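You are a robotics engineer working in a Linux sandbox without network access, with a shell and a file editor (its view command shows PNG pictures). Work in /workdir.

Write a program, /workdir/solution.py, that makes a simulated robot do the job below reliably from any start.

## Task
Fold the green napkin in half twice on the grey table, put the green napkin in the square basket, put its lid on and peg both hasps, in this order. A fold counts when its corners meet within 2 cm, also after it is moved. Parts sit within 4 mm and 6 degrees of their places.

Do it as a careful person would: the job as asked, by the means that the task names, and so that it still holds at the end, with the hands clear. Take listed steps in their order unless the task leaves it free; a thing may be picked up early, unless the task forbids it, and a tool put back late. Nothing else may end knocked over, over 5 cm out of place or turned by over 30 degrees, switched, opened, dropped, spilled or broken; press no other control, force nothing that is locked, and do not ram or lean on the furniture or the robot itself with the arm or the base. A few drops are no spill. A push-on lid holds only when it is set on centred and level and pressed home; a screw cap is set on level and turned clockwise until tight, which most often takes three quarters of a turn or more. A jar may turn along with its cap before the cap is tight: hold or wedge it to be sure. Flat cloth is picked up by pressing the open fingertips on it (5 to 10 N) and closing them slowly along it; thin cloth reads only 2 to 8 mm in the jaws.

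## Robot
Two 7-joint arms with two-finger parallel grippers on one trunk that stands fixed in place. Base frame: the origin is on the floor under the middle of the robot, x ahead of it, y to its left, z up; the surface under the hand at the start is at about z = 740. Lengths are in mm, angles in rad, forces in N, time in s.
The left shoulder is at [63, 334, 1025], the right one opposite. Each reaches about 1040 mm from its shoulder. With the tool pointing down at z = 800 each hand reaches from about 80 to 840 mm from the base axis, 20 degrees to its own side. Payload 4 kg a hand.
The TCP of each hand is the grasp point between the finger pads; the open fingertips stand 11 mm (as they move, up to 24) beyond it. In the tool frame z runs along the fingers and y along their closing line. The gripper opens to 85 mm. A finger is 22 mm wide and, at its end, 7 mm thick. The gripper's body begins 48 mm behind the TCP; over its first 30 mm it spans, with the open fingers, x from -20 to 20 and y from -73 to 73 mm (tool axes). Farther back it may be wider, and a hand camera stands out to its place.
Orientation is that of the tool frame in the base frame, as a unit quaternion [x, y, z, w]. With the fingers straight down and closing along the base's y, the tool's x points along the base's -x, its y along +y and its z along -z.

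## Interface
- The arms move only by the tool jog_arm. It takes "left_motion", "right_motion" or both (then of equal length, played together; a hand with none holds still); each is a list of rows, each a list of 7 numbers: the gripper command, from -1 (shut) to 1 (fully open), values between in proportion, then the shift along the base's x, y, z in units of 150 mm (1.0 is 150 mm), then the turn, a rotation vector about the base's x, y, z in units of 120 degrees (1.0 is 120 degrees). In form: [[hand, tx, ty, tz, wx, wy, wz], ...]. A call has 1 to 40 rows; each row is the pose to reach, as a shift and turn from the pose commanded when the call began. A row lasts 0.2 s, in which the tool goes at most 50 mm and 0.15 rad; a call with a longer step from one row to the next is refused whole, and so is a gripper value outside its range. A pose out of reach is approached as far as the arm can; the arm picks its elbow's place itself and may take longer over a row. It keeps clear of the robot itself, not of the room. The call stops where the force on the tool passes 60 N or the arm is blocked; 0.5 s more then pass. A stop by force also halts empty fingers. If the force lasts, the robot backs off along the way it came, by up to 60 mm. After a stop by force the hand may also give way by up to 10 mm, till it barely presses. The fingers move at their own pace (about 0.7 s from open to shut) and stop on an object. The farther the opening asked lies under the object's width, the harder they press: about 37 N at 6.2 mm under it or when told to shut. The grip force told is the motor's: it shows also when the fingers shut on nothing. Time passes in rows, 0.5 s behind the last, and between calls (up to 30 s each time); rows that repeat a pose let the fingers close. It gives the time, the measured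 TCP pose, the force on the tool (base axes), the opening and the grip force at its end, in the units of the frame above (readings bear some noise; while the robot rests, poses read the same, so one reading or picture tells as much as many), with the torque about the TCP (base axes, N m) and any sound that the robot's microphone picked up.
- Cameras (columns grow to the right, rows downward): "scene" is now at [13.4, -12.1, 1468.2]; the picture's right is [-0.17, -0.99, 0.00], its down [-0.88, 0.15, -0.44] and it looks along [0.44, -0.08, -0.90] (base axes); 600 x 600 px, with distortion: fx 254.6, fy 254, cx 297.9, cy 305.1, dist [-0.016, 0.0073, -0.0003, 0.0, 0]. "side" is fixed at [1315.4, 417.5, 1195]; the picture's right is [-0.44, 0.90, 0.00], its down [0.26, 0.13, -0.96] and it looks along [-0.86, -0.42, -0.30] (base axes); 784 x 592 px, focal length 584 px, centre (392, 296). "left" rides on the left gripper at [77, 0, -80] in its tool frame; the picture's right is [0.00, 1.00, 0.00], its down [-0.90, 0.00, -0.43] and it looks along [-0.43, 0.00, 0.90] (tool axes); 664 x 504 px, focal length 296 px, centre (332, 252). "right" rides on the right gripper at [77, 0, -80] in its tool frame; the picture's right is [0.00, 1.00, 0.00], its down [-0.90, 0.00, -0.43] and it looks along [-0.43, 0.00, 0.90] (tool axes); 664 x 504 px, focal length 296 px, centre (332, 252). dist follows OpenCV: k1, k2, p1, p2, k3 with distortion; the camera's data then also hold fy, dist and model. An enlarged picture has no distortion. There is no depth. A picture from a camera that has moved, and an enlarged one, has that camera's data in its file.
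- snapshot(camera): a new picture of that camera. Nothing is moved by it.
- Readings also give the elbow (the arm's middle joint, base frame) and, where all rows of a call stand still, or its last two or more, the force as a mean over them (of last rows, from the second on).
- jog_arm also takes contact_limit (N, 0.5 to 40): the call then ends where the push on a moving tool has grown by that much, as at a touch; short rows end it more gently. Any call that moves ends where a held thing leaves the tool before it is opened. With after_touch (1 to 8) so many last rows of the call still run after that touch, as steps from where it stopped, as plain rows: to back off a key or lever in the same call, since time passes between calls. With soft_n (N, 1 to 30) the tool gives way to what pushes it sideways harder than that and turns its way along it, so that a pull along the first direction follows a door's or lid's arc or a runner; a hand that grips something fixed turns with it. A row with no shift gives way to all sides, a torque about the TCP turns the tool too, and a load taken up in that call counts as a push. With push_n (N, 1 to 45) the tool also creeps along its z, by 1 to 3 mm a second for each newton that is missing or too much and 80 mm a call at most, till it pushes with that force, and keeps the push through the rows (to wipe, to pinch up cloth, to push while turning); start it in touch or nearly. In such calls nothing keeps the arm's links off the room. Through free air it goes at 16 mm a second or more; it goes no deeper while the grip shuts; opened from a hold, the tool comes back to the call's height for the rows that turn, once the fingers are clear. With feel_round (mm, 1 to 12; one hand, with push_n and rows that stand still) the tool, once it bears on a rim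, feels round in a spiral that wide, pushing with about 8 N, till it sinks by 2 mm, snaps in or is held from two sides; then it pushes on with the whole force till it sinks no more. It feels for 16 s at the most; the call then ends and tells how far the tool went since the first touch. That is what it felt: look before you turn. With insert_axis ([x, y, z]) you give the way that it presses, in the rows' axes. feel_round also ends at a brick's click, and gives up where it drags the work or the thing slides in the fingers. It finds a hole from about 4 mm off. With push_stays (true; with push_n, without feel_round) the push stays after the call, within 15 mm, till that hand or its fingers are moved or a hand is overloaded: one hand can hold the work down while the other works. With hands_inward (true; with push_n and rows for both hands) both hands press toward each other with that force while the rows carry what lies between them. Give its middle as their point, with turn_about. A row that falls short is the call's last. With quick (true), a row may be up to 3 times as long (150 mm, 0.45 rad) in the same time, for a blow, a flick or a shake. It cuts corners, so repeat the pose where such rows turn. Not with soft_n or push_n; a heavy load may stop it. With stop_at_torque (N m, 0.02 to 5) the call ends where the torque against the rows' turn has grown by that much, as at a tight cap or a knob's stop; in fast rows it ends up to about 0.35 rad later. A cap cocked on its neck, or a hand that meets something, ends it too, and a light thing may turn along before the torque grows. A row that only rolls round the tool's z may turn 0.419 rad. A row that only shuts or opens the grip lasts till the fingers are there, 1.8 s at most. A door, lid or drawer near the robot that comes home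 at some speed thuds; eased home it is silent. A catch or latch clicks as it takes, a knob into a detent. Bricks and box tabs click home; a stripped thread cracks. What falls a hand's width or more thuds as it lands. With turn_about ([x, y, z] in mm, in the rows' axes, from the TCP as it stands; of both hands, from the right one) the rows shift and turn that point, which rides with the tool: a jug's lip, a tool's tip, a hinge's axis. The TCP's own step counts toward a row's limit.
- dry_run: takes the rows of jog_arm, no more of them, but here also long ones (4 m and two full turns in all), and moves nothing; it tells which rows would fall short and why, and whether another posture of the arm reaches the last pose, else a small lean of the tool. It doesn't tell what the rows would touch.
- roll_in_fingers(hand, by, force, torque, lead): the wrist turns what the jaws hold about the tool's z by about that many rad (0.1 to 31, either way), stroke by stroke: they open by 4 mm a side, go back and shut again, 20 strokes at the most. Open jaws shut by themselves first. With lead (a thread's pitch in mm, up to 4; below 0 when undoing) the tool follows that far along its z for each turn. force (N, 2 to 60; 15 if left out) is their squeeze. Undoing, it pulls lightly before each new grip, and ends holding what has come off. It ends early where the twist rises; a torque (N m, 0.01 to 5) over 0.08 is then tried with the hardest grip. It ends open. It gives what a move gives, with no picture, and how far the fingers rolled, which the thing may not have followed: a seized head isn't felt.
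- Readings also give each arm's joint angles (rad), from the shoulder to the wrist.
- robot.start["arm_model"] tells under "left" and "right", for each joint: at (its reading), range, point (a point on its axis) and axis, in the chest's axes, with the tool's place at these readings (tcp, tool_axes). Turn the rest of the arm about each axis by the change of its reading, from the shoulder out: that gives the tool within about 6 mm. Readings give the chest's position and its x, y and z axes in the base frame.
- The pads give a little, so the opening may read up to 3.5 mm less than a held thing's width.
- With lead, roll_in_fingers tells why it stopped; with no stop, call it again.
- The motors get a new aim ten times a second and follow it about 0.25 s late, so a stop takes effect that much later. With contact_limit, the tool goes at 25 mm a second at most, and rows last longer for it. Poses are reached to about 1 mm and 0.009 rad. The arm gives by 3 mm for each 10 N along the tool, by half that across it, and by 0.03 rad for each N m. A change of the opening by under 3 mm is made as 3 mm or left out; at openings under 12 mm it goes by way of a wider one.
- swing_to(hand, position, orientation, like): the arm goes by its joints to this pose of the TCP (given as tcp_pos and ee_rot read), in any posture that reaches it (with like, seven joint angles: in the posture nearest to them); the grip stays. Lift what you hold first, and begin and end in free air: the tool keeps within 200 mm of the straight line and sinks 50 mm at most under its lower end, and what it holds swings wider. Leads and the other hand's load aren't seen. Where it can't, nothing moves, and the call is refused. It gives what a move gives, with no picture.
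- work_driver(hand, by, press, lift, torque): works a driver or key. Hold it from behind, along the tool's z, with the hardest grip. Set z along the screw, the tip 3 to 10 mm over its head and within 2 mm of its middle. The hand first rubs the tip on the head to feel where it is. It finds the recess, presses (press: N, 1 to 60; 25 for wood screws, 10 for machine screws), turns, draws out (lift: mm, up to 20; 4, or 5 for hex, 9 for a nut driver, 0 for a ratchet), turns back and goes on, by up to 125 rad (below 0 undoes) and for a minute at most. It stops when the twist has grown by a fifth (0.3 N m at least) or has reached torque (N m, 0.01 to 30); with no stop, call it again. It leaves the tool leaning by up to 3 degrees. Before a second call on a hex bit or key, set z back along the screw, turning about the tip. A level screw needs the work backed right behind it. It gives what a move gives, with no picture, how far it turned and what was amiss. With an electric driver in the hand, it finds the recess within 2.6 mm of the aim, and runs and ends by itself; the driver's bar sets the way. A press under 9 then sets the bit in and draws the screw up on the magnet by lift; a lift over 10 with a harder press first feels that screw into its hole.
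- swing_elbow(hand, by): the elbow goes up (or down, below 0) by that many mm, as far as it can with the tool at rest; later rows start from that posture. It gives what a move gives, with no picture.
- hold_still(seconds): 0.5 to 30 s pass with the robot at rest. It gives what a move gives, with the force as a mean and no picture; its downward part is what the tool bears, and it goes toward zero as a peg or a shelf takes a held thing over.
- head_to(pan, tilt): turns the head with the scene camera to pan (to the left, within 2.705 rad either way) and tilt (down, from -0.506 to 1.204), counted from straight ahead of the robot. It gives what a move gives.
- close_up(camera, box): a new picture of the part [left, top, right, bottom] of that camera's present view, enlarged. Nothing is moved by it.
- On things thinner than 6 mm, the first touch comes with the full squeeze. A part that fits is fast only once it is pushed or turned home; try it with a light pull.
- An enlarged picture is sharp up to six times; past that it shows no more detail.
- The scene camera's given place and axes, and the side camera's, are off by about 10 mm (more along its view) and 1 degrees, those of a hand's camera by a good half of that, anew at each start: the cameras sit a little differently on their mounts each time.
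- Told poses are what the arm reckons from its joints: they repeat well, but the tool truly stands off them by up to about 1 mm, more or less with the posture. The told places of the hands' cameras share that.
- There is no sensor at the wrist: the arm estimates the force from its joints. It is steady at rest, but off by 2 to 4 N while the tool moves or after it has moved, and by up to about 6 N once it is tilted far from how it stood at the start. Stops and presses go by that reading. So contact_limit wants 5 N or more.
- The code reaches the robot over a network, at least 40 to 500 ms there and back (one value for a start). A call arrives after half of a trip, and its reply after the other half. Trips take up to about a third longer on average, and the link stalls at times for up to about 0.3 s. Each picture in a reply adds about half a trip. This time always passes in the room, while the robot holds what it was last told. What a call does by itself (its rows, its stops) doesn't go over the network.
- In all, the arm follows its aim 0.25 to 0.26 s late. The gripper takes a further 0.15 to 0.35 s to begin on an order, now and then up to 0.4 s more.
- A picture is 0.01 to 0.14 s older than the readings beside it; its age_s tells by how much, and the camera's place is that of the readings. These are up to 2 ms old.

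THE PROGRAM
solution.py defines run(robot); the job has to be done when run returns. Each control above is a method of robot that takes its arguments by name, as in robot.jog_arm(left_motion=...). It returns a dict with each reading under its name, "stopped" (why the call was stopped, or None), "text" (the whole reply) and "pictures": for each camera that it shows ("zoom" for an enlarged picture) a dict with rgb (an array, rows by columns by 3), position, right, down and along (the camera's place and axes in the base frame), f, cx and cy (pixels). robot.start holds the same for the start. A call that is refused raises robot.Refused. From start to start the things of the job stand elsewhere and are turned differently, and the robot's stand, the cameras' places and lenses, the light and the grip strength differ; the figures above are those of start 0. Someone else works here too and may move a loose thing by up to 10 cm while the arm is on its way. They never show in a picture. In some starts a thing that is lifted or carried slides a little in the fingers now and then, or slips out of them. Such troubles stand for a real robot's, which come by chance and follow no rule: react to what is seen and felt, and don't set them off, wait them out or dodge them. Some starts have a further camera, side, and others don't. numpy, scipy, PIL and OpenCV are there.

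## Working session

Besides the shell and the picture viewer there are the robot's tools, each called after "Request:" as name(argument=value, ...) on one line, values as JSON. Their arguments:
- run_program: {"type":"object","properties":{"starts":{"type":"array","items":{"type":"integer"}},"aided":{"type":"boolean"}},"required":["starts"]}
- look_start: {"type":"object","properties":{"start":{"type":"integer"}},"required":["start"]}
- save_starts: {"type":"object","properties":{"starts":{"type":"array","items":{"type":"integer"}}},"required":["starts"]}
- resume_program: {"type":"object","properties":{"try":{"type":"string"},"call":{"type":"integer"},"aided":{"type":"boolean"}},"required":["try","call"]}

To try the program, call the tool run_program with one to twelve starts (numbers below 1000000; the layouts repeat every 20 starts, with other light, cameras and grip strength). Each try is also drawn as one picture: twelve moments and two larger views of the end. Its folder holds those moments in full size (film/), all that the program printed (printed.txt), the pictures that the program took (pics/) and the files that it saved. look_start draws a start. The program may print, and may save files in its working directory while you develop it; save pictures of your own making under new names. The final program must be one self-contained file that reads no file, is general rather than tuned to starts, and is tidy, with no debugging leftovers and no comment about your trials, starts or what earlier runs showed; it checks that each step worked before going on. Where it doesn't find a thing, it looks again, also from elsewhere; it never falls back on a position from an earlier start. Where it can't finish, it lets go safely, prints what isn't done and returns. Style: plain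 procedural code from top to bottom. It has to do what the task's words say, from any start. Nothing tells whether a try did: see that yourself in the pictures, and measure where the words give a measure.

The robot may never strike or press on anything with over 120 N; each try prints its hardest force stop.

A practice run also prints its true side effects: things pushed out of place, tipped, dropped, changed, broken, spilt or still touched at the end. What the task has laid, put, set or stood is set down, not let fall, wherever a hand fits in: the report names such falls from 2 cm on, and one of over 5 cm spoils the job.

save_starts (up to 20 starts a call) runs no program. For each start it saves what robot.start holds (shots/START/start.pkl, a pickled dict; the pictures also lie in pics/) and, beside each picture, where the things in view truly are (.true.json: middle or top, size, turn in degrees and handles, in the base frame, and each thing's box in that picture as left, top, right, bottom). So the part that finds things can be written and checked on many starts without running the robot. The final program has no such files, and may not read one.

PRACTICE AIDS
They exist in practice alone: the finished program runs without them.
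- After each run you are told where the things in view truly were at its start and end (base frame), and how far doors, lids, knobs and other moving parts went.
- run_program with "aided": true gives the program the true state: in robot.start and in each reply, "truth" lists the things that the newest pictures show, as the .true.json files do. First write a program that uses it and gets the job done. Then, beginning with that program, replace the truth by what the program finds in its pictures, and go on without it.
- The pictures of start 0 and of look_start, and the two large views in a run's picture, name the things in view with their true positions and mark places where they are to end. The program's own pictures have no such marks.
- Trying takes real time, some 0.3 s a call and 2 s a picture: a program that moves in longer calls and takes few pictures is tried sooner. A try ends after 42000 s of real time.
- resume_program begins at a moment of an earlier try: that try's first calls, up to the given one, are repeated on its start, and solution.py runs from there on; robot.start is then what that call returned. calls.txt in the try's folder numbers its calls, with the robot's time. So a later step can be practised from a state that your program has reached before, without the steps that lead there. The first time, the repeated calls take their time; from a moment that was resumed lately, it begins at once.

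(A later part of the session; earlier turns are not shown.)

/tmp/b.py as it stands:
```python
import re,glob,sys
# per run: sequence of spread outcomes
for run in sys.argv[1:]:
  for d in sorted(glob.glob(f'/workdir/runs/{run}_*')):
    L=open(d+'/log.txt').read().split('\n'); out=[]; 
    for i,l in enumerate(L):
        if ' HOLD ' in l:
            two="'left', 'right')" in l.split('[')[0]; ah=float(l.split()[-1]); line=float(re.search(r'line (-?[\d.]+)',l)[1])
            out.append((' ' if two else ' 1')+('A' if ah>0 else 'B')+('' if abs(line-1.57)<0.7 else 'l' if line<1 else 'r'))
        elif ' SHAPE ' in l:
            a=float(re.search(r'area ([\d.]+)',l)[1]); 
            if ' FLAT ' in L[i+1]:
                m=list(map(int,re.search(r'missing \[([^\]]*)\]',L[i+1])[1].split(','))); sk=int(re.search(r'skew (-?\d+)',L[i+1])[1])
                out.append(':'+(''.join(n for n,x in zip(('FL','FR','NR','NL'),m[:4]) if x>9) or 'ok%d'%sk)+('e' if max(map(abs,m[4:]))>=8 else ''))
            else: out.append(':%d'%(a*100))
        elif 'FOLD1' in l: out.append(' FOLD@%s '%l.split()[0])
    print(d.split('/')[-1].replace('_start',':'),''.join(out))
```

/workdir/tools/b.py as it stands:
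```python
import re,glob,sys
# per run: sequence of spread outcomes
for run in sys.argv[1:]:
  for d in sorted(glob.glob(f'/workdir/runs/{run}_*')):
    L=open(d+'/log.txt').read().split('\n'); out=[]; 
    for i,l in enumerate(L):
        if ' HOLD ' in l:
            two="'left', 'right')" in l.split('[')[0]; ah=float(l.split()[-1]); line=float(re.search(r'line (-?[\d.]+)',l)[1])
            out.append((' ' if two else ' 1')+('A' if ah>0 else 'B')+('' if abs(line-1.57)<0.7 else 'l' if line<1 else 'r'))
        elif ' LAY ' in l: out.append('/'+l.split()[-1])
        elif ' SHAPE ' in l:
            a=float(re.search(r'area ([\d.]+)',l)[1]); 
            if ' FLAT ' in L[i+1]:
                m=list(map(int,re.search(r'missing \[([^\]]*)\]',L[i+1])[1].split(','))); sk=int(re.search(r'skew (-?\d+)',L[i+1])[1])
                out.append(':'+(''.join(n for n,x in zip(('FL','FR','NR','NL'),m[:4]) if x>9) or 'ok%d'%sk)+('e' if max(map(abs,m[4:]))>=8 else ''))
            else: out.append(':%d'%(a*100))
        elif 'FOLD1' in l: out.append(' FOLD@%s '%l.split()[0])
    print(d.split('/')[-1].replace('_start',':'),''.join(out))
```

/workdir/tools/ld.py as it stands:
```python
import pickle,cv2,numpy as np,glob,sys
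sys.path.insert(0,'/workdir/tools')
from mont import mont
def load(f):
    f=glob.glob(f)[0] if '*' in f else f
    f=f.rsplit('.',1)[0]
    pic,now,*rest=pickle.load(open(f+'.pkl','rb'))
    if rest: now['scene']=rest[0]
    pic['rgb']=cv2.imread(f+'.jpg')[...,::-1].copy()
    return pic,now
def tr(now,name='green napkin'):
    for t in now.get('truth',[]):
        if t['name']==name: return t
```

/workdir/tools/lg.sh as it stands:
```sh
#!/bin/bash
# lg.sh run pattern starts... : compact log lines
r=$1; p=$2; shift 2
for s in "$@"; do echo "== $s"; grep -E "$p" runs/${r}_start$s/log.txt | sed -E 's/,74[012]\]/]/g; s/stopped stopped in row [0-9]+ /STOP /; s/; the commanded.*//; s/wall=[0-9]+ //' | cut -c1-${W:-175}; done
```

```bash
cd /workdir; python tools/b.py 072; W=200 tools/lg.sh 072 "PACKET|FOLD1|SCOOP|DONE|INTR|SHORT|stopped|SWING" 102 103 105 106 107 111 112 113 114 116 118 119 | sed -E 's/T \[\[.*//' | grep -v "left the tool"
```

```text
072:102 :28 A:78 Br:79 Bl:FL Bl:91 A:ok13:ok14 FOLD@256 
072:103 :28 A:86 B:NL A:95 B:ok-1 A:ok1:ok1 FOLD@264 :51 Bl:45 Ar:61 Br
072:105 :24 A:63 Br:NR A:ok-2:ok-2 FOLD@199 
072:106 :35 A:80 Br:82 A:FR Br:ok-1:ok-1 FOLD@226  1A:37 Bl:65 Ar:83 Br:ok-2 FOLD@408  1A:39 Br
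072:107 :33 A:79 Bl:NL A:ok7:ok7 FOLD@188 :24 Al:34 Bl:48 Br:78 Br:FR Br:NL A
072:111 :21 A:67 Br:83 A:91 B:96 Bl:ok-2 FOLD@256 :38 Bl:88 A:FL Bl:ok7
072:112 :25 A:75 Br:90 Bl:FL Bl:NL A:88 B:92 A:90 B:NL A:87 B:FRNL A:90 B:NL A
072:113 :28 A:83 B:FL Bl:NL A:96 B:ok-4:ok-4 FOLD@256 
072:114 :30 A:53 Bl:83 Br:FL Bl:90 Br:FL Bl:92 A:ok6:ok5 FOLD@329 
072:116 :27 A:62 Br:84 A:ok4 FOLD@206 
072:118 :24 A:63 Bl:88 A:NL A:NL A:NL A:NL A:NL A:NL A:NL A:NL A:35 Br:55 Al:47 1B
072:119 :31 A:84 Bl:NRNL A:ok8:ok8 FOLD@196 
== 102
   0 SWING right [0.7,0.4,1.4,1.5,-0.4,1.6,-2.5]
  41 STOP (left hand): the force on the tool changed by as much as was asked
  46 STOP (left hand): the force on the tool changed by as much as was asked
  50 SWING left [1.4,-0.4,1.0,1.9,0.4,1.3,-0.5]
  55 SWING right [0.3,-0.6,0.2,2.3,0.1,1.3,-0.1]
  80 STOP (right hand): the force on the tool changed by as much as was asked
 110 STOP (right hand): the force on the tool changed by as much as was asked
 144 STOP (left hand): the force on the tool changed by as much as was asked
 181 STOP (right hand): the force on the tool changed by as much as was asked
 212 STOP (left hand): the force on the tool changed by as much as was asked
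 256 FOLD1 top [598,185] off [-1,0] beyond [2,2] contrast 0.11 
 270 SWING right [-0.6,-0.0,-0.5,1.8,-0.0,1.2,0.1]
 277 PACKET share 1.01 contrast 0.13 top [603,182] lie -0.00 tip -2 beyond [5,7] MEET 10/10 D[596,182] CBA [2,8,0] [-1,1,2] [9,1,3]
 288 SCOOP 30 r [447.8,33.2,766.8] F[-3,-2,9] w4.0 g30 q7 -1.5
 310 PACKET share 0.95 contrast 0.13 top [544,-277] lie 0.07 tip 2 beyond [3,8] MEET 7/6 D[545,-272,746] CBA [1,3,2] [-2,2,3] [1,-3,5]
 310 DONE folding the napkin and putting it in the basket t=310
 323 STOP (left hand): the force on the tool changed by as much as was asked
 330 STOP (left hand): the force on the tool changed by as much as was asked
 350 STOP (right hand): the force on the tool changed by as much as was asked
 357 STOP (right hand): the force on the tool changed by as much as was asked
 361 DONE putting the lid on t=361
 377 STOP (right hand): the force on the tool changed by as much as was asked
 396 STOP (right hand): the force on the tool changed by as much as was asked
 401 DONE pegging the hasps t=401
== 103
   0 SWING right [0.7,0.5,1.2,1.5,-0.4,1.5,-2.5]
  48 STOP (left hand): the force on the tool changed by as much as was asked
  54 STOP (left hand): the force on the tool changed by as much as was asked
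  58 SWING left [0.2,-0.1,0.4,1.9,0.0,1.2,0.2]
  61 SWING right [0.4,-0.4,0.0,2.2,0.1,1.2,-0.4]
  84 STOP (right hand): the force on the tool changed by as much as was asked
 117 STOP (right hand): the force on the tool changed by as much as was asked
 150 STOP (right hand): the force on the tool changed by as much as was asked
 184 STOP (left hand): the force on the tool changed by as much as was asked
 214 STOP (right hand): the force on the tool changed by as much as was asked
 264 FOLD1 top [589,245] off [0,3] beyond [2,1] contrast 0.11 
 284 PACKET share 1.01 contrast 0.12 top [593,236] lie -0.01 tip 0 beyond [5,10] MEET 18/18 D[583,245] CBA [6,2,1] [1,4,3] [13,-9,2]
 295 SCOOP 30 r [434.7,90.3,767.3] F[-2,-3,7] w0.9 g23 q7 -1.8
 302 SWING right [-0.1,0.0,-0.2,1.8,0.0,1.2,-0.0]
 308 PACKET share 1.00 contrast 0.12 top [591,234] lie -0.00 tip 0 beyond [5,11] MEET 17/17 D[583,243] CBA [5,3,1] [0,5,3] [10,-9,3]
 319 SCOOP 35 r [445.3,96.3,766.0] F[-1,-3,7] w1.9 g29 q7 -1.6
 345 PACKET share 1.04 contrast 0.13 top [571,-201] lie 0.08 tip 9 beyond [22,13] MEET 28/27 D[591,-194,746] CBA [3,3,0] [-24,7,6] [-16,-3,4]
 383 SWING left [-0.1,-0.1,0.2,1.9,-0.0,1.2,0.3]
 387 SWING right [0.3,-0.4,-0.0,2.2,0.1,1.2,-0.4]
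 451 STOP (right hand): the force on the tool changed by as much as was asked
 483 STOP (right hand): the force on the tool changed by as much as was asked
== 105
   0 SWING right [0.2,0.4,0.9,1.5,-0.3,1.3,-2.5]
  43 STOP (left hand): the force on the tool changed by as much as was asked
  48 STOP (left hand): the force on the tool changed by as much as was asked
  52 SWING right [0.0,-0.2,0.1,2.0,-0.0,1.1,0.1]
  82 STOP (left hand): the force on the tool changed by as much as was asked
 119 STOP (left hand): the force on the tool changed by as much as was asked
 154 STOP (left hand): the force on the tool changed by as much as was asked
 199 FOLD1 top [698,152] off [-1,3] beyond [2,2] contrast 0.11 
 218 PACKET share 1.01 contrast 0.11 top [700,150] lie 0.00 tip -4 beyond [4,5] MEET 12/12 D[697,153] CBA [1,2,1] [0,-2,2] [6,-9,1]
 228 SCOOP 30 r [552.3,8.1,766.5] F[-2,-2,9] w5.3 g7 q7 -1.5
 254 PACKET share 1.02 contrast 0.12 top [700,-291] lie -0.06 tip 1 beyond [6,4] MEET 10/9 D[707,-290,746] CBA [-3,-1,1] [-8,2,1] [-9,-4,2]
 254 DONE folding the napkin and putting it in the basket t=254
 265 STOP (left hand): the force on the tool changed by as much as was asked
 273 STOP (left hand): the force on the tool changed by as much as was asked
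 294 STOP (right hand): the force on the tool changed by as much as was asked
 302 STOP (right hand): the force on the tool changed by as much as was asked
 306 DONE putting the lid on t=306
 321 STOP (right hand): the force on the tool changed by as much as was asked
 341 STOP (right hand): the force on the tool changed by as much as was asked
 360 STOP (right hand): the force on the tool changed by as much as was asked
 364 DONE pegging the hasps t=364
== 106
   0 SWING right [0.2,0.6,0.9,1.3,-0.5,1.4,-2.5]
  41 STOP (left hand): the force on the tool changed by as much as was asked
  46 STOP (left hand): the force on the tool changed by as much as was asked
  50 SWING left [0.9,-0.2,0.8,1.9,0.2,1.2,-0.1]
  53 SWING right [0.3,-0.5,0.1,2.2,0.1,1.2,-0.3]
  80 STOP (left hand): the force on the tool changed by as much as was asked
 115 STOP (left hand): the force on the tool changed by as much as was asked
 146 STOP (right hand): the force on the tool changed by as much as was asked
 175 STOP (left hand): the force on the tool changed by as much as was asked
 226 FOLD1 top [587,206] off [-2,2] beyond [2,4] contrast 0.09 
 243 PACKET share 1.02 contrast 0.11 top [591,201] lie 0.02 tip -4 beyond [4,17] MEET 23/23 D[582,213] CBA [2,-1,0] [2,5,0] [12,-16,0]
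 292 STOP (left hand): the force on the tool changed by as much as was asked
 300 SWING right [0.1,0.5,-0.7,2.2,0.6,0.6,0.2]
 331 STOP (left hand): the force on the tool changed by as much as was asked
 368 STOP (left hand): the force on the tool changed by as much as was asked
 408 FOLD1 top [582,210] off [-7,8] beyond [7,3] contrast 0.10 
 426 PACKET share 0.96 contrast 0.11 top [566,213] lie 0.04 tip -0 beyond [16,1] MEET 17/14 D[580,204] CBA [1,10,1] [-5,3,14] [-11,8,11]
 477 STOP (left hand): the force on the tool changed by as much as was asked
== 107
  39 STOP (left hand): the force on the tool changed by as much as was asked
  46 STOP (left hand): the force on the tool changed by as much as was asked
  50 SWING left [0.1,-0.1,0.1,1.9,0.0,1.2,0.0]
  52 SWING right [0.2,-0.5,0.2,2.2,0.1,1.2,0.0]
  75 STOP (right hand): the force on the tool changed by as much as was asked
 111 STOP (left hand): the force on the tool changed by as much as was asked
 146 STOP (right hand): the force on the tool changed by as much as was asked
 188 FOLD1 top [621,181] off [-2,3] beyond [3,5] contrast 0.09 
 202 SWING right [-0.6,0.0,-0.5,1.7,0.0,1.2,0.0]
 209 PACKET share 1.01 contrast 0.12 top [624,176] lie 0.02 tip -2 beyond [5,10] MEET 16/15 D[621,180] CBA [0,8,1] [-2,-5,2] [9,-4,5]
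 220 SCOOP 30 r [473.7,28.2,766.4] F[0,-1,8] w2.5 g20 q7 -1.5
 242 PACKET share 0.80 contrast 0.12 top [558,-278] lie 0.07 tip -0 beyond [6,10] MEET 8/7 D[556,-273,747] CBA [-3,6,2] [-4,2,3] [1,0,5]
 283 SWING left [-0.2,-0.1,-0.2,1.9,-0.0,1.2,0.1]
 286 SWING right [0.1,-0.5,0.2,2.2,0.1,1.2,0.0]
 318 STOP (right hand): the force on the tool changed by as much as was asked
 356 STOP (right hand): the force on the tool changed by as much as was asked
 391 STOP (right hand): the force on the tool changed by as much as was asked
 462 STOP (right hand): the force on the tool changed by as much as was asked
 493 STOP (right hand): the force on the tool changed by as much as was asked
== 111
   0 SWING right [-0.8,0.6,-1.5,1.5,0.6,1.6,2.5]
  46 STOP (left hand): the force on the tool changed by as much as was asked
  54 STOP (left hand): the force on the tool changed by as much as was asked
  58 SWING left [0.9,-0.2,1.1,1.9,0.1,1.2,0.2]
  62 SWING right [0.5,-0.3,-0.0,2.2,0.1,1.1,-0.5]
  90 STOP (right hand): the force on the tool changed by as much as was asked
 127 STOP (left hand): the force on the tool changed by as much as was asked
 158 STOP (left hand): the force on the tool changed by as much as was asked
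 216 STOP (right hand): the force on the tool changed by as much as was asked
 256 FOLD1 top [588,288] off [-1,3] beyond [4,7] contrast 0.11 
 275 PACKET share 1.00 contrast 0.12 top [591,284] lie 0.00 tip 1 beyond [5,11] MEET 17/16 D[588,294] CBA [-1,-3,1] [-5,4,0] [6,-8,4]
 286 SCOOP 30 r [435.0,139.4,767.3] F[-3,-2,8] w0.9 g34 q7 -1.7
 292 SWING right [-0.6,0.2,-0.9,1.6,0.1,1.2,0.1]
 300 PACKET share 0.99 contrast 0.12 top [590,281] lie -0.00 tip 1 beyond [4,12] MEET 17/16 D[587,291] CBA [-1,-3,1] [-5,4,0] [6,-8,4]
 311 SCOOP 35 r [445.6,145.8,766.0] F[-3,-3,9] w3.3 g5 q7 -1.7
 343 PACKET share 1.07 contrast 0.05 top [613,-157] lie 0.37 tip -8 beyond [-8,20] MEET 44/44 D[599,-145,746] CBA [1,-1,1] [-40,15,3] [-30,3,7]
 378 SWING left [-0.4,-0.0,0.0,1.8,-0.1,1.2,0.4]
 382 SWING right [0.2,-0.3,-0.2,2.2,0.0,1.1,-0.4]
 408 STOP (left hand): the force on the tool changed by as much as was asked
 440 STOP (right hand): the force on the tool changed by as much as was asked
 469 STOP (left hand): the force on the tool changed by as much as was asked
== 112
   0 SWING right [-0.3,0.5,-0.9,1.4,0.3,1.5,2.6]
  47 STOP (left hand): the force on the tool changed by as much as was asked
  55 STOP (left hand): the force on the tool changed by as much as was asked
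  59 SWING right [0.4,-0.1,-0.0,2.0,0.1,1.1,-0.5]
  87 STOP (right hand): the force on the tool changed by as much as was asked
 126 STOP (left hand): the force on the tool changed by as much as was asked
 161 STOP (right hand): the force on the tool changed by as much as was asked
 199 STOP (right hand): the force on the tool changed by as much as was asked
 234 STOP (left hand): the force on the tool changed by as much as was asked
 271 STOP (left hand): the force on the tool changed by as much as was asked
 302 STOP (left hand): the force on the tool changed by as much as was asked
 332 STOP (right hand): the force on the tool changed by as much as was asked
 362 STOP (left hand): the force on the tool changed by as much as was asked
 392 STOP (right hand): the force on the tool changed by as much as was asked
 428 STOP (left hand): the force on the tool changed by as much as was asked
 458 STOP (left hand): the force on the tool changed by as much as was asked
== 113
   0 SWING right [-0.7,0.6,-1.4,1.6,0.6,1.5,2.4]
  46 STOP (left hand): the force on the tool changed by as much as was asked
  53 STOP (left hand): the force on the tool changed by as much as was asked
  57 SWING left [-0.3,0.0,-0.1,1.8,-0.0,1.2,0.2]
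  60 SWING right [0.3,-0.2,0.0,2.1,0.1,1.1,-0.2]
  86 STOP (left hand): the force on the tool changed by as much as was asked
 117 STOP (left hand): the force on the tool changed by as much as was asked
 148 STOP (left hand): the force on the tool changed by as much as was asked
 180 STOP (left hand): the force on the tool changed by as much as was asked
 211 STOP (right hand): the force on the tool changed by as much as was asked
 256 FOLD1 top [696,236] off [-3,4] beyond [2,4] contrast 0.11 
 275 PACKET share 1.01 contrast 0.12 top [699,233] lie 0.03 tip -4 beyond [4,8] MEET 16/15 D[693,240] CBA [0,4,0] [3,-3,2] [11,-6,5]
 286 SCOOP 30 r [549.5,84.7,766.8] F[-5,-1,8] w5.1 g6 q7 -1.5
 321 PACKET share 1.01 contrast 0.13 top [678,-214] lie -0.11 tip 1 beyond [3,6] MEET 26/25 D[659,-227,747] CBA [15,21,-1] [16,19,0] [18,17,5]
 321 DONE folding the napkin and putting it in the basket t=321
 334 STOP (left hand): the force on the tool changed by as much as was asked
 342 STOP (left hand): the force on the tool changed by as much as was asked
 365 STOP (right hand): the force on the tool changed by as much as was asked
 372 STOP (right hand): the force on the tool changed by as much as was asked
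 376 DONE putting the lid on t=376
 413 STOP (right hand): the force on the tool changed by as much as was asked
 433 STOP (right hand): the force on the tool changed by as much as was asked
 453 STOP (right hand): the force on the tool changed by as much as was asked
 457 DONE pegging the hasps t=457
== 114
   0 SWING right [0.1,0.6,0.8,1.3,-0.4,1.4,-2.5]
  42 STOP (left hand): the force on the tool changed by as much as was asked
  49 STOP (left hand): the force on the tool changed by as much as was asked
  53 SWING left [0.9,-0.1,1.0,1.9,0.1,1.2,0.1]
  57 SWING right [0.3,-0.3,0.1,2.1,0.1,1.1,-0.2]
  85 STOP (left hand): the force on the tool changed by as much as was asked
  89 SHORT left [9.88 0.02] [617,187,768] [0.33, 0.906, 0.175, 1.358, -0.209, 0.876, -1.658] carry
 121 STOP (left hand): the force on the tool changed by as much as was asked
 153 STOP (right hand): the force on the tool changed by as much as was asked
 186 STOP (left hand): the force on the tool changed by as much as was asked
 221 STOP (left hand): the force on the tool changed by as much as was asked
 254 STOP (left hand): the force on the tool changed by as much as was asked
 284 STOP (left hand): the force on the tool changed by as much as was asked
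 329 FOLD1 top [621,254] off [-1,-1] beyond [2,2] contrast 0.11 
 347 PACKET share 1.02 contrast 0.12 top [624,248] lie 0.02 tip -5 beyond [5,11] MEET 18/18 D[617,254] CBA [-1,5,2] [4,-7,1] [11,-8,1]
 358 SCOOP 30 r [470.1,104.2,767.3] F[-1,-2,9] w4.4 g6 q7 -1.7
 383 PACKET share 0.98 contrast 0.13 top [646,-203] lie 0.20 tip 2 beyond [3,13] MEET 12/12 D[640,-194,754] CBA [1,-1,0] [6,-5,-1] [5,-11,-2]
 383 DONE folding the napkin and putting it in the basket t=383
 396 STOP (left hand): the force on the tool changed by as much as was asked
 403 STOP (left hand): the force on the tool changed by as much as was asked
 424 STOP (right hand): the force on the tool changed by as much as was asked
 432 STOP (right hand): the force on the tool changed by as much as was asked
 435 DONE putting the lid on t=435
 450 STOP (right hand): the force on the tool changed by as much as was asked
 470 STOP (right hand): the force on the tool changed by as much as was asked
 474 DONE pegging the hasps t=474
== 116
   0 SWING right [-0.4,0.6,-1.1,1.4,0.5,1.5,2.5]
  51 STOP (left hand): the force on the tool changed by as much as was asked
  58 STOP (left hand): the force on the tool changed by as much as was asked
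  62 SWING left [0.2,-0.1,0.6,1.8,-0.0,1.2,0.5]
  66 SWING right [0.6,-0.3,-0.1,2.1,0.1,1.1,-0.7]
  94 STOP (left hand): the force on the tool changed by as much as was asked
 129 STOP (left hand): the force on the tool changed by as much as was asked
 168 STOP (left hand): the force on the tool changed by as much as was asked
 206 FOLD1 top [654,312] off [0,1] beyond [2,3] contrast 0.11 
 226 PACKET share 1.01 contrast 0.12 top [656,308] lie -0.01 tip -3 beyond [4,9] MEET 15/13 D[650,316] CBA [1,0,1] [-2,-5,2] [8,-10,8]
 238 SCOOP 30 r [502.5,167.2,767.1] F[-1,0,9] w2.9 g27 q7 -1.8
 265 PACKET share 1.01 contrast 0.13 top [603,-121] lie 0.08 tip 4 beyond [8,5] MEET 16/9 D[614,-118,746] CBA [-3,1,2] [-8,2,3] [-8,-3,13]
 265 DONE folding the napkin and putting it in the basket t=265
 278 STOP (left hand): the force on the tool changed by as much as was asked
 286 STOP (left hand): the force on the tool changed by as much as was asked
 308 STOP (right hand): the force on the tool changed by as much as was asked
 316 STOP (right hand): the force on the tool changed by as much as was asked
 321 DONE putting the lid on t=321
 339 STOP (right hand): the force on the tool changed by as much as was asked
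 362 STOP (right hand): the force on the tool changed by as much as was asked
 367 DONE pegging the hasps t=367
== 118
   0 SWING left [-0.1,0.5,-0.7,1.4,0.4,1.4,2.5]
   8 SWING right [-0.6,0.5,-1.2,1.4,0.4,1.6,2.6]
  47 STOP (left hand): the force on the tool changed by as much as was asked
  54 STOP (left hand): the force on the tool changed by as much as was asked
  58 SWING left [-0.3,0.0,-0.0,1.8,-0.1,1.2,0.3]
  61 SWING right [0.4,-0.2,0.0,2.1,0.1,1.1,-0.4]
  89 STOP (left hand): the force on the tool changed by as much as was asked
 119 STOP (right hand): the force on the tool changed by as much as was asked
 151 STOP (right hand): the force on the tool changed by as much as was asked
 182 STOP (right hand): the force on the tool changed by as much as was asked
 212 STOP (left hand): the force on the tool changed by as much as was asked
 242 STOP (right hand): the force on the tool changed by as much as was asked
 274 STOP (right hand): the force on the tool changed by as much as was asked
 335 STOP (left hand): the force on the tool changed by as much as was asked
 364 STOP (left hand): the force on the tool changed by as much as was asked
 430 STOP (left hand): the force on the tool changed by as much as was asked
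== 119
   0 SWING right [0.4,0.2,1.0,1.5,-0.2,1.5,-2.6]
  46 STOP (left hand): the force on the tool changed by as much as was asked
  52 STOP (left hand): the force on the tool changed by as much as was asked
  56 SWING left [1.2,0.0,1.0,1.8,0.0,1.2,-0.2]
  60 SWING right [-0.2,-0.2,0.3,2.1,-0.0,1.1,0.5]
  88 STOP (right hand): the force on the tool changed by as much as was asked
 119 STOP (left hand): the force on the tool changed by as much as was asked
 152 STOP (right hand): the force on the tool changed by as much as was asked
 196 FOLD1 top [699,79] off [0,0] beyond [3,1] contrast 0.11 
 214 PACKET share 1.01 contrast 0.12 top [703,73] lie -0.00 tip -3 beyond [4,6] MEET 10/9 D[698,78] CBA [-3,4,1] [-4,-2,2] [2,-4,4]
 225 SCOOP 30 r [548.3,-73.5,766.9] F[-2,-4,8] w6.0 g5 q7 -1.5
 250 PACKET share 0.99 contrast 0.13 top [661,-383] lie -0.13 tip 4 beyond [5,10] MEET 12/11 D[667,-375,751] CBA [-4,-2,-1] [-7,-3,2] [-7,-9,5]
 250 DONE folding the napkin and putting it in the basket t=250
 262 STOP (left hand): the force on the tool changed by as much as was asked
 270 STOP (left hand): the force on the tool changed by as much as was asked
 289 STOP (right hand): the force on the tool changed by as much as was asked
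 297 STOP (right hand): the force on the tool changed by as much as was asked
 302 DONE putting the lid on t=302
 319 STOP (right hand): the force on the tool changed by as much as was asked
 343 DONE pegging the hasps t=343
```

```bash
cd /workdir; cat tools/surv.py; cat tools/new.py; W=210 tools/lg.sh 072 "HOLD|SHAPE|FLAT|PINCH|laid|swept" 118 | head -90
```

```text
exec(open('/workdir/tools/new.py').read())
run=sys.argv[1]; ims=[]
for s in sys.argv[2:]:
    s,a,b=(list(map(int,s.split(':')))+[1,99])[:3] if ':' in s else (int(s),1,99)
    for i,(v,st) in list(enumerate(surveys(run,s)))[a:b]:
        T=[t for t in st['truth'] if t['name']=='green napkin']
        if not T: continue
        cs=np.array(T[0]['own_corners'],float)
        if np.ptp(cs[:,:2],axis=0).max()<60: continue
        c=np.array(T[0]['centre'][:2],float); im=mosaic(v,c,215,741,1.35)
        for p in cs: mark(im,c,215,p,(255,0,0),1.35)
        ims.append(label(im,'%d #%d t%.0f'%(s,i,st['t'])))
grid(ims,5,'/workdir/v/a.jpg'); print(len(ims))
import sys; sys.path.insert(0,'/workdir/tools')
from ld import *
log=lambda *a:None
for f in ('a_base','b_see','c_things','d_cloth','e_fold','f_shut'): exec(open(f'/workdir/prog/{f}.py').read())
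J=lambda a,n=0:str((np.round(a,n) if n else np.round(a).astype(int)).tolist()).replace(' ','')
def files(run,s,pat): return sorted(glob.glob(f'/workdir/runs/{run}_start{s}/p*{pat}.jpg'),key=lambda f:int(f.split('/')[-1][1:].split('_')[0]))
def grid(ims,cols,out):
    h,w=ims[0].shape[:2]; ims=ims+[np.zeros_like(ims[0])]*(-len(ims)%cols)
    cv2.imwrite(out,np.vstack([np.hstack(ims[i:i+cols]) for i in range(0,len(ims),cols)])[...,::-1])
def label(im,t):
    im=np.ascontiguousarray(im); cv2.putText(im,str(t),(4,16),0,0.55,(255,0,0),2); return im
def surveys(run,s):
    out=[]
    for L in files(run,s,'left_survey'):
        n=int(L.split('/')[-1][1:].split('_')[0]); R=glob.glob(L.rsplit('/',1)[0]+'/p%02d_right_survey.jpg'%(n+1))[0]
        (a,st),(b,st2)=load(L),load(R); st['truth']=st.get('truth',[])+st2.get('truth',[]); out.append(({'left':a,'right':b},st))
    return out
def mosaic(v,c,half,z=741,step=1.0):
    a,b=top_view(v['left'],c,half,z,step),top_view(v['right'],c,half,z,step); n=a.shape[1]//2; a[:,:n]=b[:,:n]; return np.ascontiguousarray(a[::-1,::-1])
def mark(im,c,half,p,col,step=1.0,t=None):
    uv=(int((c[1]+half-p[1])/step),int((c[0]+half-p[0])/step)); cv2.circle(im,uv,3,col,-1)
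    if t is not None: cv2.putText(im,str(t),(uv[0]+4,uv[1]-4),0,0.5,col,2)
== 118
  66 SHAPE area 0.24 [-149,-140,-157,-162] stray 67 T [[527,160],[457,89],[626,39],[640,231]] top64
  66 HOLD ('left', 'right') [627,153] span 165 line 1.33 {'right'} 1.0
  82 PINCH l [647.4,233.2,767.3] F[1,0,-1] w2.9 g2 q7 -1.4 | r [606.8,72.2,766.1] F[0,0,1] w2.4 g19 q7 -2.3
  93 laid l [618.9,190.4,772.3] F[-2,0,2] w2.0 g20 q7 -1.7 | r [615.8,-37.7,768.1] F[0,0,0] w2.4 g20 q7 -1.9
  96 swept l [687.1,187.9,762.3] F[-4,0,6] w51.3 g3 q7 -1.7 | r [685.2,-34.7,761.8] F[-3,1,8] w51.7 g2 q7 -1.9
 100 SHAPE area 0.63 [-28,-70,17,-211] stray 63 T [[370,171],[407,-72],[681,-106,754],[667,190]] top29
 100 HOLD ('left', 'right') [534,146] span 290 line 0.06 set() -1.0
 112 PINCH l [678.7,152.9,765.7] F[-2,0,2] w2.9 g20 q7 -0.4 | r [388.0,137.8,766.7] F[0,-1,-1] w2.0 g20 q7 -1.0
 123 laid l [411.1,229.6,767.7] F[-3,-1,0] w2.4 g20 q7 -1.8 | r [411.1,-76.7,768.2] F[0,0,-1] w2.0 g20 q7 0.6
 126 swept l [344.8,229.7,761.2] F[2,-1,9] w51.7 g2 q7 -1.8 | r [344.5,-76.5,761.0] F[4,0,9] w52.4 g2 q7 0.4
 133 SHAPE area 0.88 [-42,-8,-6,-2] stray 22 T [[279,-83],[625,-65],[604,281,754],[350,209]] top29
 133 HOLD ('left', 'right') [585,98] span 302 line 1.61 {'right'} 1.0
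 144 PINCH l [578.5,248.5,766.0] F[-2,1,-4] w2.0 g18 q7 -1.6 | r [590.8,-52.7,766.8] F[1,0,0] w2.0 g20 q7 -1.8
 156 laid l [615.9,234.4,767.3] F[0,-2,0] w2.0 g19 q7 -1.6 | r [615.8,-82.2,768.1] F[2,-1,-1] w2.0 g20 q7 -1.8
 160 swept l [687.5,234.6,762.0] F[-6,0,8] w51.3 g2 q7 -1.6 | r [686.8,-82.2,762.4] F[0,0,3] w49.5 g0 q7 -1.8
 164 SHAPE area 0.98 [-3,3,0,-7] stray 2 T [[360,-91],[714,-87],[714,263,748],[371,245]] top15
 164 FLAT missing [3,2,0,15,-1,0,2,-1] sides [350,350,351,343] skew 10 [[715,263],[713,-87],[362,-88],[365,255]] [15,15]
 164 HOLD ('left', 'right') [677,86] span 318 line 1.55 {'right'} 1.0
 176 PINCH l [678.2,245.6,766.2] F[-2,0,-2] w2.0 g20 q7 -1.6 | r [671.9,-73.2,766.0] F[0,-2,0] w2.0 g16 q7 -1.8
 188 laid l [616.4,238.3,767.4] F[-2,-2,-1] w2.0 g20 q7 -1.6 | r [617.5,-86.5,767.3] F[1,0,-1] w2.0 g16 q7 -1.8
 191 swept l [687.2,237.6,762.3] F[-3,1,3] w50.4 g1 q7 -1.6 | r [688.5,-85.4,762.2] F[0,-1,5] w49.9 g1 q7 -1.8
 195 SHAPE area 0.99 [-3,1,1,-5] stray 2 T [[361,-103],[718,-97],[715,255,747],[367,235]] top16
 195 FLAT missing [0,0,0,14,-1,0,0,-1] sides [350,349,352,345] skew 6 [[712,253],[714,-97],[363,-100],[362,245]] [15,15]
 195 HOLD ('left', 'right') [678,78] span 321 line 1.57 {'right'} 1.0
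 206 PINCH l [678.1,238.1,765.7] F[-1,0,0] w2.0 g20 q7 -1.6 | r [677.3,-82.7,765.6] F[0,-1,2] w2.0 g20 q7 -1.8
 217 laid l [617.4,239.3,769.0] F[-2,0,-1] w2.0 g20 q7 -1.6 | r [617.0,-86.1,769.1] F[0,-1,-1] w2.0 g20 q7 -1.9
 220 swept l [687.9,237.8,762.4] F[-3,1,5] w50.4 g1 q7 -1.6 | r [688.3,-84.6,762.0] F[-1,0,7] w49.9 g1 q7 -1.9
 224 SHAPE area 0.99 [-2,-1,2,-3] stray 2 T [[360,-103,743],[718,-97],[714,253,747],[366,236]] top16
 224 FLAT missing [1,0,0,13,-1,-1,0,-1] sides [352,349,352,346] skew 6 [[713,252],[714,-97],[362,-101],[362,245]] [15,15]
 224 HOLD ('left', 'right') [678,75] span 317 line 1.56 {'right'} 1.0
 235 PINCH l [678.5,234.9,766.4] F[-2,0,-1] w2.0 g20 q7 -1.6 | r [677.4,-83.1,765.7] F[1,0,1] w2.0 g19 q7 -1.9
 248 laid l [616.2,238.0,766.5] F[-2,1,0] w2.0 g20 q7 -1.6 | r [616.5,-85.1,768.2] F[2,-1,-2] w2.0 g18 q7 -1.9
 251 swept l [687.0,237.5,762.5] F[-2,0,4] w49.9 g0 q7 -1.6 | r [686.9,-84.1,762.1] F[0,-1,6] w50.4 g1 q7 -1.9
 255 SHAPE area 0.99 [-2,0,1,-3] stray 2 T [[359,-100],[716,-97],[716,254,747],[366,239]] top16
 255 FLAT missing [2,1,0,13,-1,0,1,-1] sides [351,349,352,346] skew 5 [[713,252],[713,-97],[361,-98],[362,248]] [15,15]
 255 HOLD ('left', 'right') [677,77] span 320 line 1.56 {'right'} 1.0
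 268 PINCH l [678.8,237.3,765.8] F[-1,1,0] w2.0 g14 q7 -1.6 | r [677.5,-83.2,765.4] F[2,0,2] w2.0 g20 q7 -1.9
 280 laid l [616.7,239.2,767.8] F[-2,-2,-1] w2.0 g14 q7 -1.6 | r [616.5,-86.3,766.8] F[2,-1,-1] w2.0 g20 q7 -1.9
 283 swept l [687.1,239.1,762.4] F[-2,1,2] w49.9 g0 q7 -1.6 | r [685.6,-85.0,762.2] F[-2,-2,6] w50.4 g1 q7 -1.9
 286 SHAPE area 0.99 [-4,3,0,-4] stray 2 T [[360,-99],[716,-98],[715,254,746],[368,239]] top16
 286 FLAT missing [1,0,1,13,-1,-1,0,-1] sides [349,350,351,347] skew 5 [[714,252],[712,-98],[361,-97],[365,250]] [15,15]
 286 HOLD ('left', 'right') [676,76] span 322 line 1.56 {'right'} 1.0
 302 PINCH l [678.7,237.4,765.7] F[0,-1,2] w2.0 g20 q7 -1.6 | r [676.2,-84.9,765.5] F[1,0,2] w2.4 g3 q7 -1.9
 312 laid l [617.7,246.8,768.4] F[-2,1,-3] w2.0 g20 q7 -1.6 | r [618.5,-94.6,768.5] F[1,1,0] w2.4 g3 q7 -1.9
 315 swept l [687.7,246.0,762.0] F[-6,0,8] w51.7 g2 q7 -1.6 | r [687.1,-93.9,762.1] F[-2,0,7] w50.8 g2 q7 -1.9
 319 SHAPE area 1.00 [1,3,1,-5] stray 2 T [[361,-96,743],[717,-93],[715,262,747],[364,242]] top16
 319 FLAT missing [0,0,1,13,-3,0,1,-1] sides [352,350,352,346] skew 5 [[713,259],[714,-92],[362,-94],[361,252]] [15,15]
 319 HOLD ('left', 'right') [677,82] span 322 line 1.56 {'right'} 1.0
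 329 PINCH l [677.7,243.0,766.8] F[-1,0,0] w2.0 g20 q7 -1.6 | r [675.5,-79.7,767.0] F[0,0,0] w2.0 g20 q7 -1.9
 340 laid l [617.4,239.8,769.8] F[-2,0,-3] w2.0 g20 q7 -1.6 | r [618.0,-88.3,769.6] F[1,0,-1] w2.0 g20 q7 -2.0
 343 swept l [687.3,238.5,762.3] F[-4,0,6] w50.8 g1 q7 -1.6 | r [686.7,-85.8,762.0] F[-2,0,8] w50.4 g1 q7 -1.9
 347 SHAPE area 0.99 [-2,-1,2,-3] stray 2 T [[359,-101,743],[716,-97],[714,255,747],[364,240]] top16
 347 FLAT missing [1,0,0,12,-2,-1,1,-1] sides [352,349,352,347] skew 4 [[712,253],[712,-96],[360,-98],[360,249]] [15,15]
 347 HOLD ('left', 'right') [676,77] span 320 line 1.56 {'right'} 1.0
 357 PINCH l [677.1,238.0,765.6] F[-1,-1,0] w2.0 g17 q7 -1.6 | r [675.5,-82.8,765.5] F[-1,-1,2] w2.0 g20 q7 -1.9
 369 laid l [617.0,238.9,768.4] F[-2,0,-2] w2.0 g16 q7 -1.6 | r [616.2,-87.4,767.4] F[0,0,-1] w2.0 g20 q7 -2.0
 372 swept l [687.0,237.6,761.8] F[-4,0,10] w51.7 g3 q7 -1.6 | r [686.6,-85.7,761.9] F[-3,1,9] w51.3 g2 q7 -1.9
 376 SHAPE area 0.99 [1,-1,-1,-4] stray 1 T [[360,-103,743],[716,-98],[713,252,748],[363,237]] top15
 376 FLAT missing [1,1,1,12,-2,0,0,0] sides [352,349,351,347] skew 5 [[712,250],[712,-98],[361,-101],[360,246]] [15,15]
 376 HOLD ('left', 'right') [676,76] span 318 line 1.56 {'right'} 1.0
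 391 PINCH l [677.5,234.8,766.0] F[0,1,1] w6.4 g2 q7 -1.6 | r [674.3,-84.0,765.6] F[1,-1,1] w2.4 g8 q7 -1.9
 403 laid l [617.0,247.8,768.3] F[0,1,-2] w0.0 g11 q7 -1.6 | r [616.4,-94.0,768.6] F[-1,-1,0] w2.4 g9 q7 -1.9
 406 swept l [687.3,246.9,761.3] F[-3,1,4] w51.3 g2 q7 -1.6 | r [686.2,-92.8,762.1] F[-2,-1,8] w50.4 g2 q7 -1.9
 410 SHAPE area 0.35 [-90,-155,-19,-171] stray 69 T [[385,-170],[714,-98],[400,-54],[489,40]] top35
 410 HOLD ('left', 'right') [512,-104] span 257 line 3.38 {'right', 'left'} -1.0
 424 PINCH l [385.9,-135.1,766.2] F[-2,1,-2] w2.0 g20 q7 -1.4 | r [636.6,-72.4,767.0] F[0,0,-1] w3.5 g20 q7 -0.4
 434 laid l [411.0,208.8,767.9] F[0,-1,-1] w2.0 g20 q7 0.7 | r [410.0,-56.1,768.6] F[0,-1,0] w3.3 g20 q7 -2.3
 437 swept l [343.4,208.1,761.7] F[1,1,7] w51.3 g1 q7 0.5 | r [342.7,-55.1,762.0] F[3,0,8] w51.3 g2 q7 -2.3
 444 SHAPE area 0.55 [-35,-283,46,11] stray 28 T [[312,217],[323,-128],[510,13,749],[613,102]] top35
 444 HOLD ('left', 'right') [465,12] span 325 line 0.59 set() 1.0
 457 PINCH l [600.2,102.7,766.4] F[-2,1,-3] w2.0 g17 q7 -1.1 | r [329.7,-79.4,769.3] F[1,0,-1] w10.3 g18 q7 -0.7
 468 laid l [617.0,247.0,768.0] F[0,2,-2] w2.0 g16 q7 -1.7 | r [617.5,-94.7,769.2] F[1,-2,2] w2.9 g3 q7 0.9
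 471 swept l [686.9,246.3,762.3] F[-2,0,8] w50.8 g2 q7 -1.7 | r [686.7,-94.2,762.1] F[-1,-2,6] w51.3 g1 q7 1.0
 478 SHAPE area 0.47 [-175,2,1,-63] stray 97 T [[449,88],[711,-131],[474,58],[693,256]] top42
 478 HOLD ('left',) [539,84] span 0 line 1.57 ['right'] -1.0
 491 PINCH l [538.5,83.4,767.5] F[0,1,-2] w1.5 g20 q7 -2.1 | r [479.6,-303.8,1029.8] F[0,-1,0] w50.4 g0 q7 -0.1
 500 laid l [411.0,76.3,770.5] F[-1,-1,-2] w1.5 g19 q7 -2.2 | r [479.6,-303.8,1029.8] F[0,0,-1] w50.4 g0 q7 -0.1
 503 swept l [344.4,74.3,761.6] F[1,1,8] w51.7 g3 q7 -2.3 | r [479.6,-303.9,1029.7] F[0,0,0] w50.4 g0 q7 -0.1
```

```bash
cd /workdir; python tools/surv.py 072 118
```

```text
13
```

View /workdir/v/a.jpg

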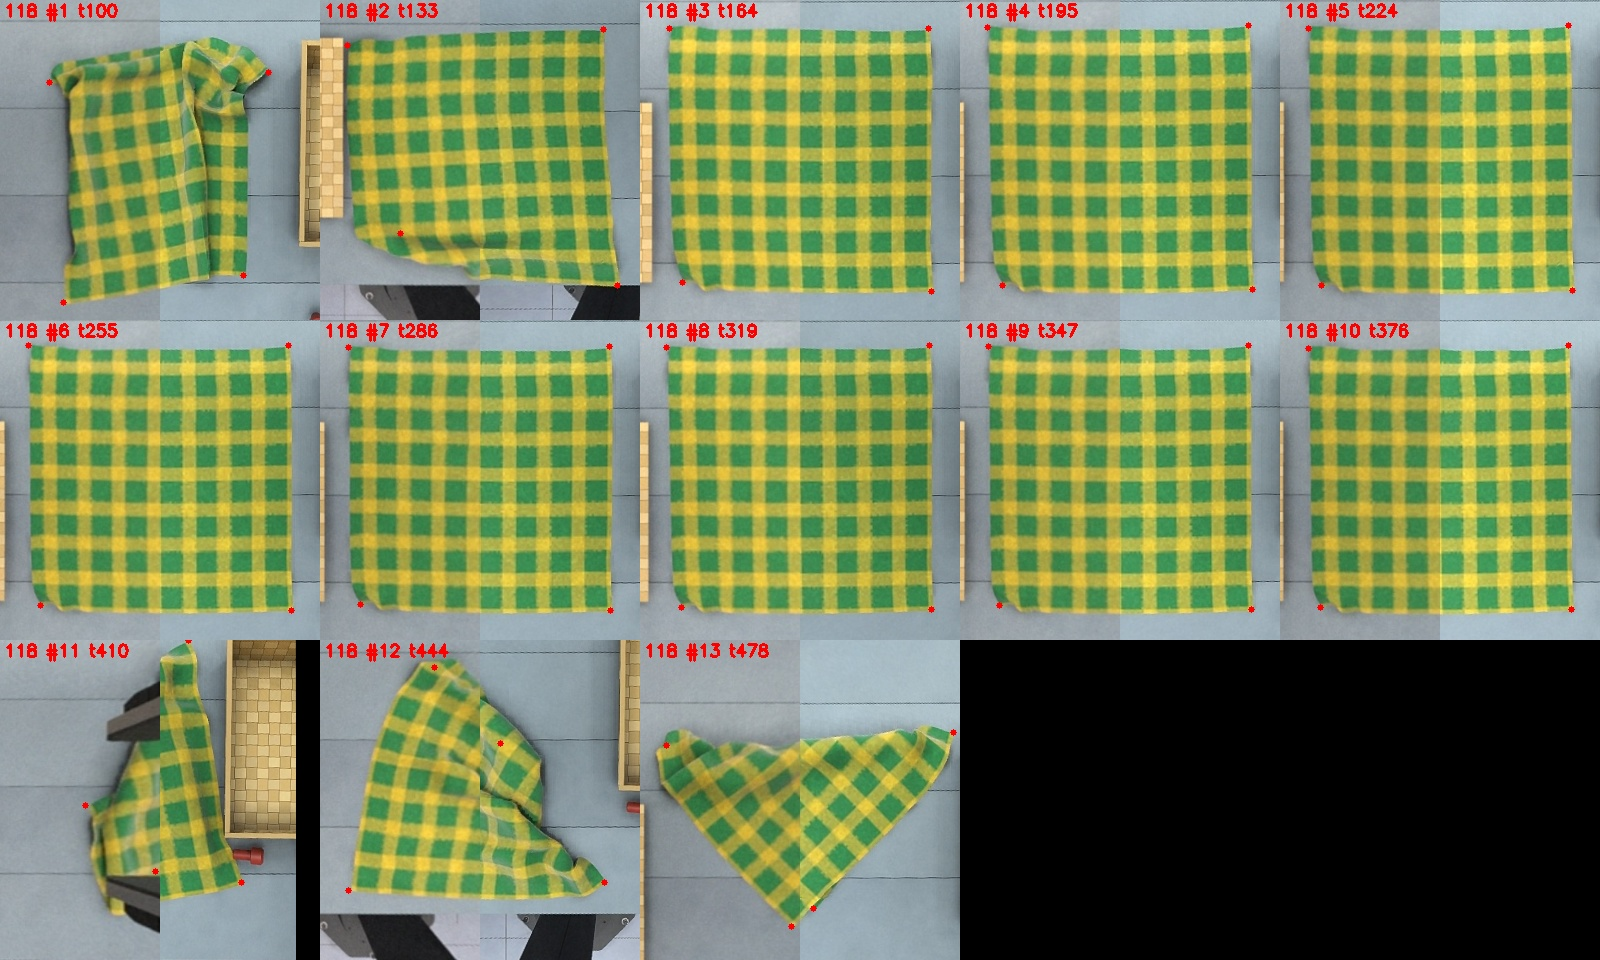

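```bash
cd /workdir; python tools/surv.py 072 112:2:15 114:4:7; W=210 tools/lg.sh 072 "HOLD|FLAT" 112 | head -60
```

```text
14
== 112
  65 HOLD ('left', 'right') [620,111] span 173 line 1.32 {'right'} 1.0
 102 HOLD ('left', 'right') [540,29] span 255 line 3.20 {'right', 'left'} -1.0
 140 HOLD ('left', 'right') [571,255] span 316 line -0.09 set() -1.0
 176 FLAT missing [25,3,-1,2,0,0,2,1] sides [355,345,351,350] skew 4 [[751,324],[752,-21],[402,-30],[396,320]] [15,-15]
 176 HOLD ('left', 'right') [567,279] span 308 line -0.02 set() -1.0
 215 FLAT missing [3,0,5,20,-1,0,3,-1] sides [344,351,352,343] skew 7 [[709,352],[749,3],[399,-34],[368,308]] [15,15]
 215 HOLD ('left', 'right') [679,169] span 317 line 1.59 {'right'} 1.0
 247 HOLD ('left', 'right') [454,120] span 301 line 1.61 {'right'} -1.0
 283 HOLD ('left', 'right') [660,185] span 282 line 1.59 {'right'} 1.0
 314 HOLD ('left', 'right') [446,121] span 312 line 1.66 {'right'} -1.0
 344 FLAT missing [3,1,0,21,1,0,4,-1] sides [348,350,349,349] skew 11 [[736,346],[736,-4],[388,-12],[388,338]] [15,15]
 344 HOLD ('left', 'right') [690,169] span 315 line 1.52 {'right'} 1.0
 375 HOLD ('left', 'right') [461,106] span 282 line 1.69 {'right'} -1.0
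 403 FLAT missing [0,15,3,24,0,0,6,-1] sides [343,348,347,349] skew 14 [[721,348],[744,1],[398,-29],[379,319]] [15,15]
 403 HOLD ('left', 'right') [688,167] span 318 line 1.54 {'right'} 1.0
 440 HOLD ('left', 'right') [444,117] span 308 line 1.64 {'right'} -1.0
 469 FLAT missing [0,9,2,22,0,0,7,-1] sides [347,351,349,349] skew 9 [[727,355],[743,5],[394,-16],[380,333]] [15,15]
 469 HOLD ('left', 'right') [690,169] span 316 line 1.52 {'right'} 1.0
```

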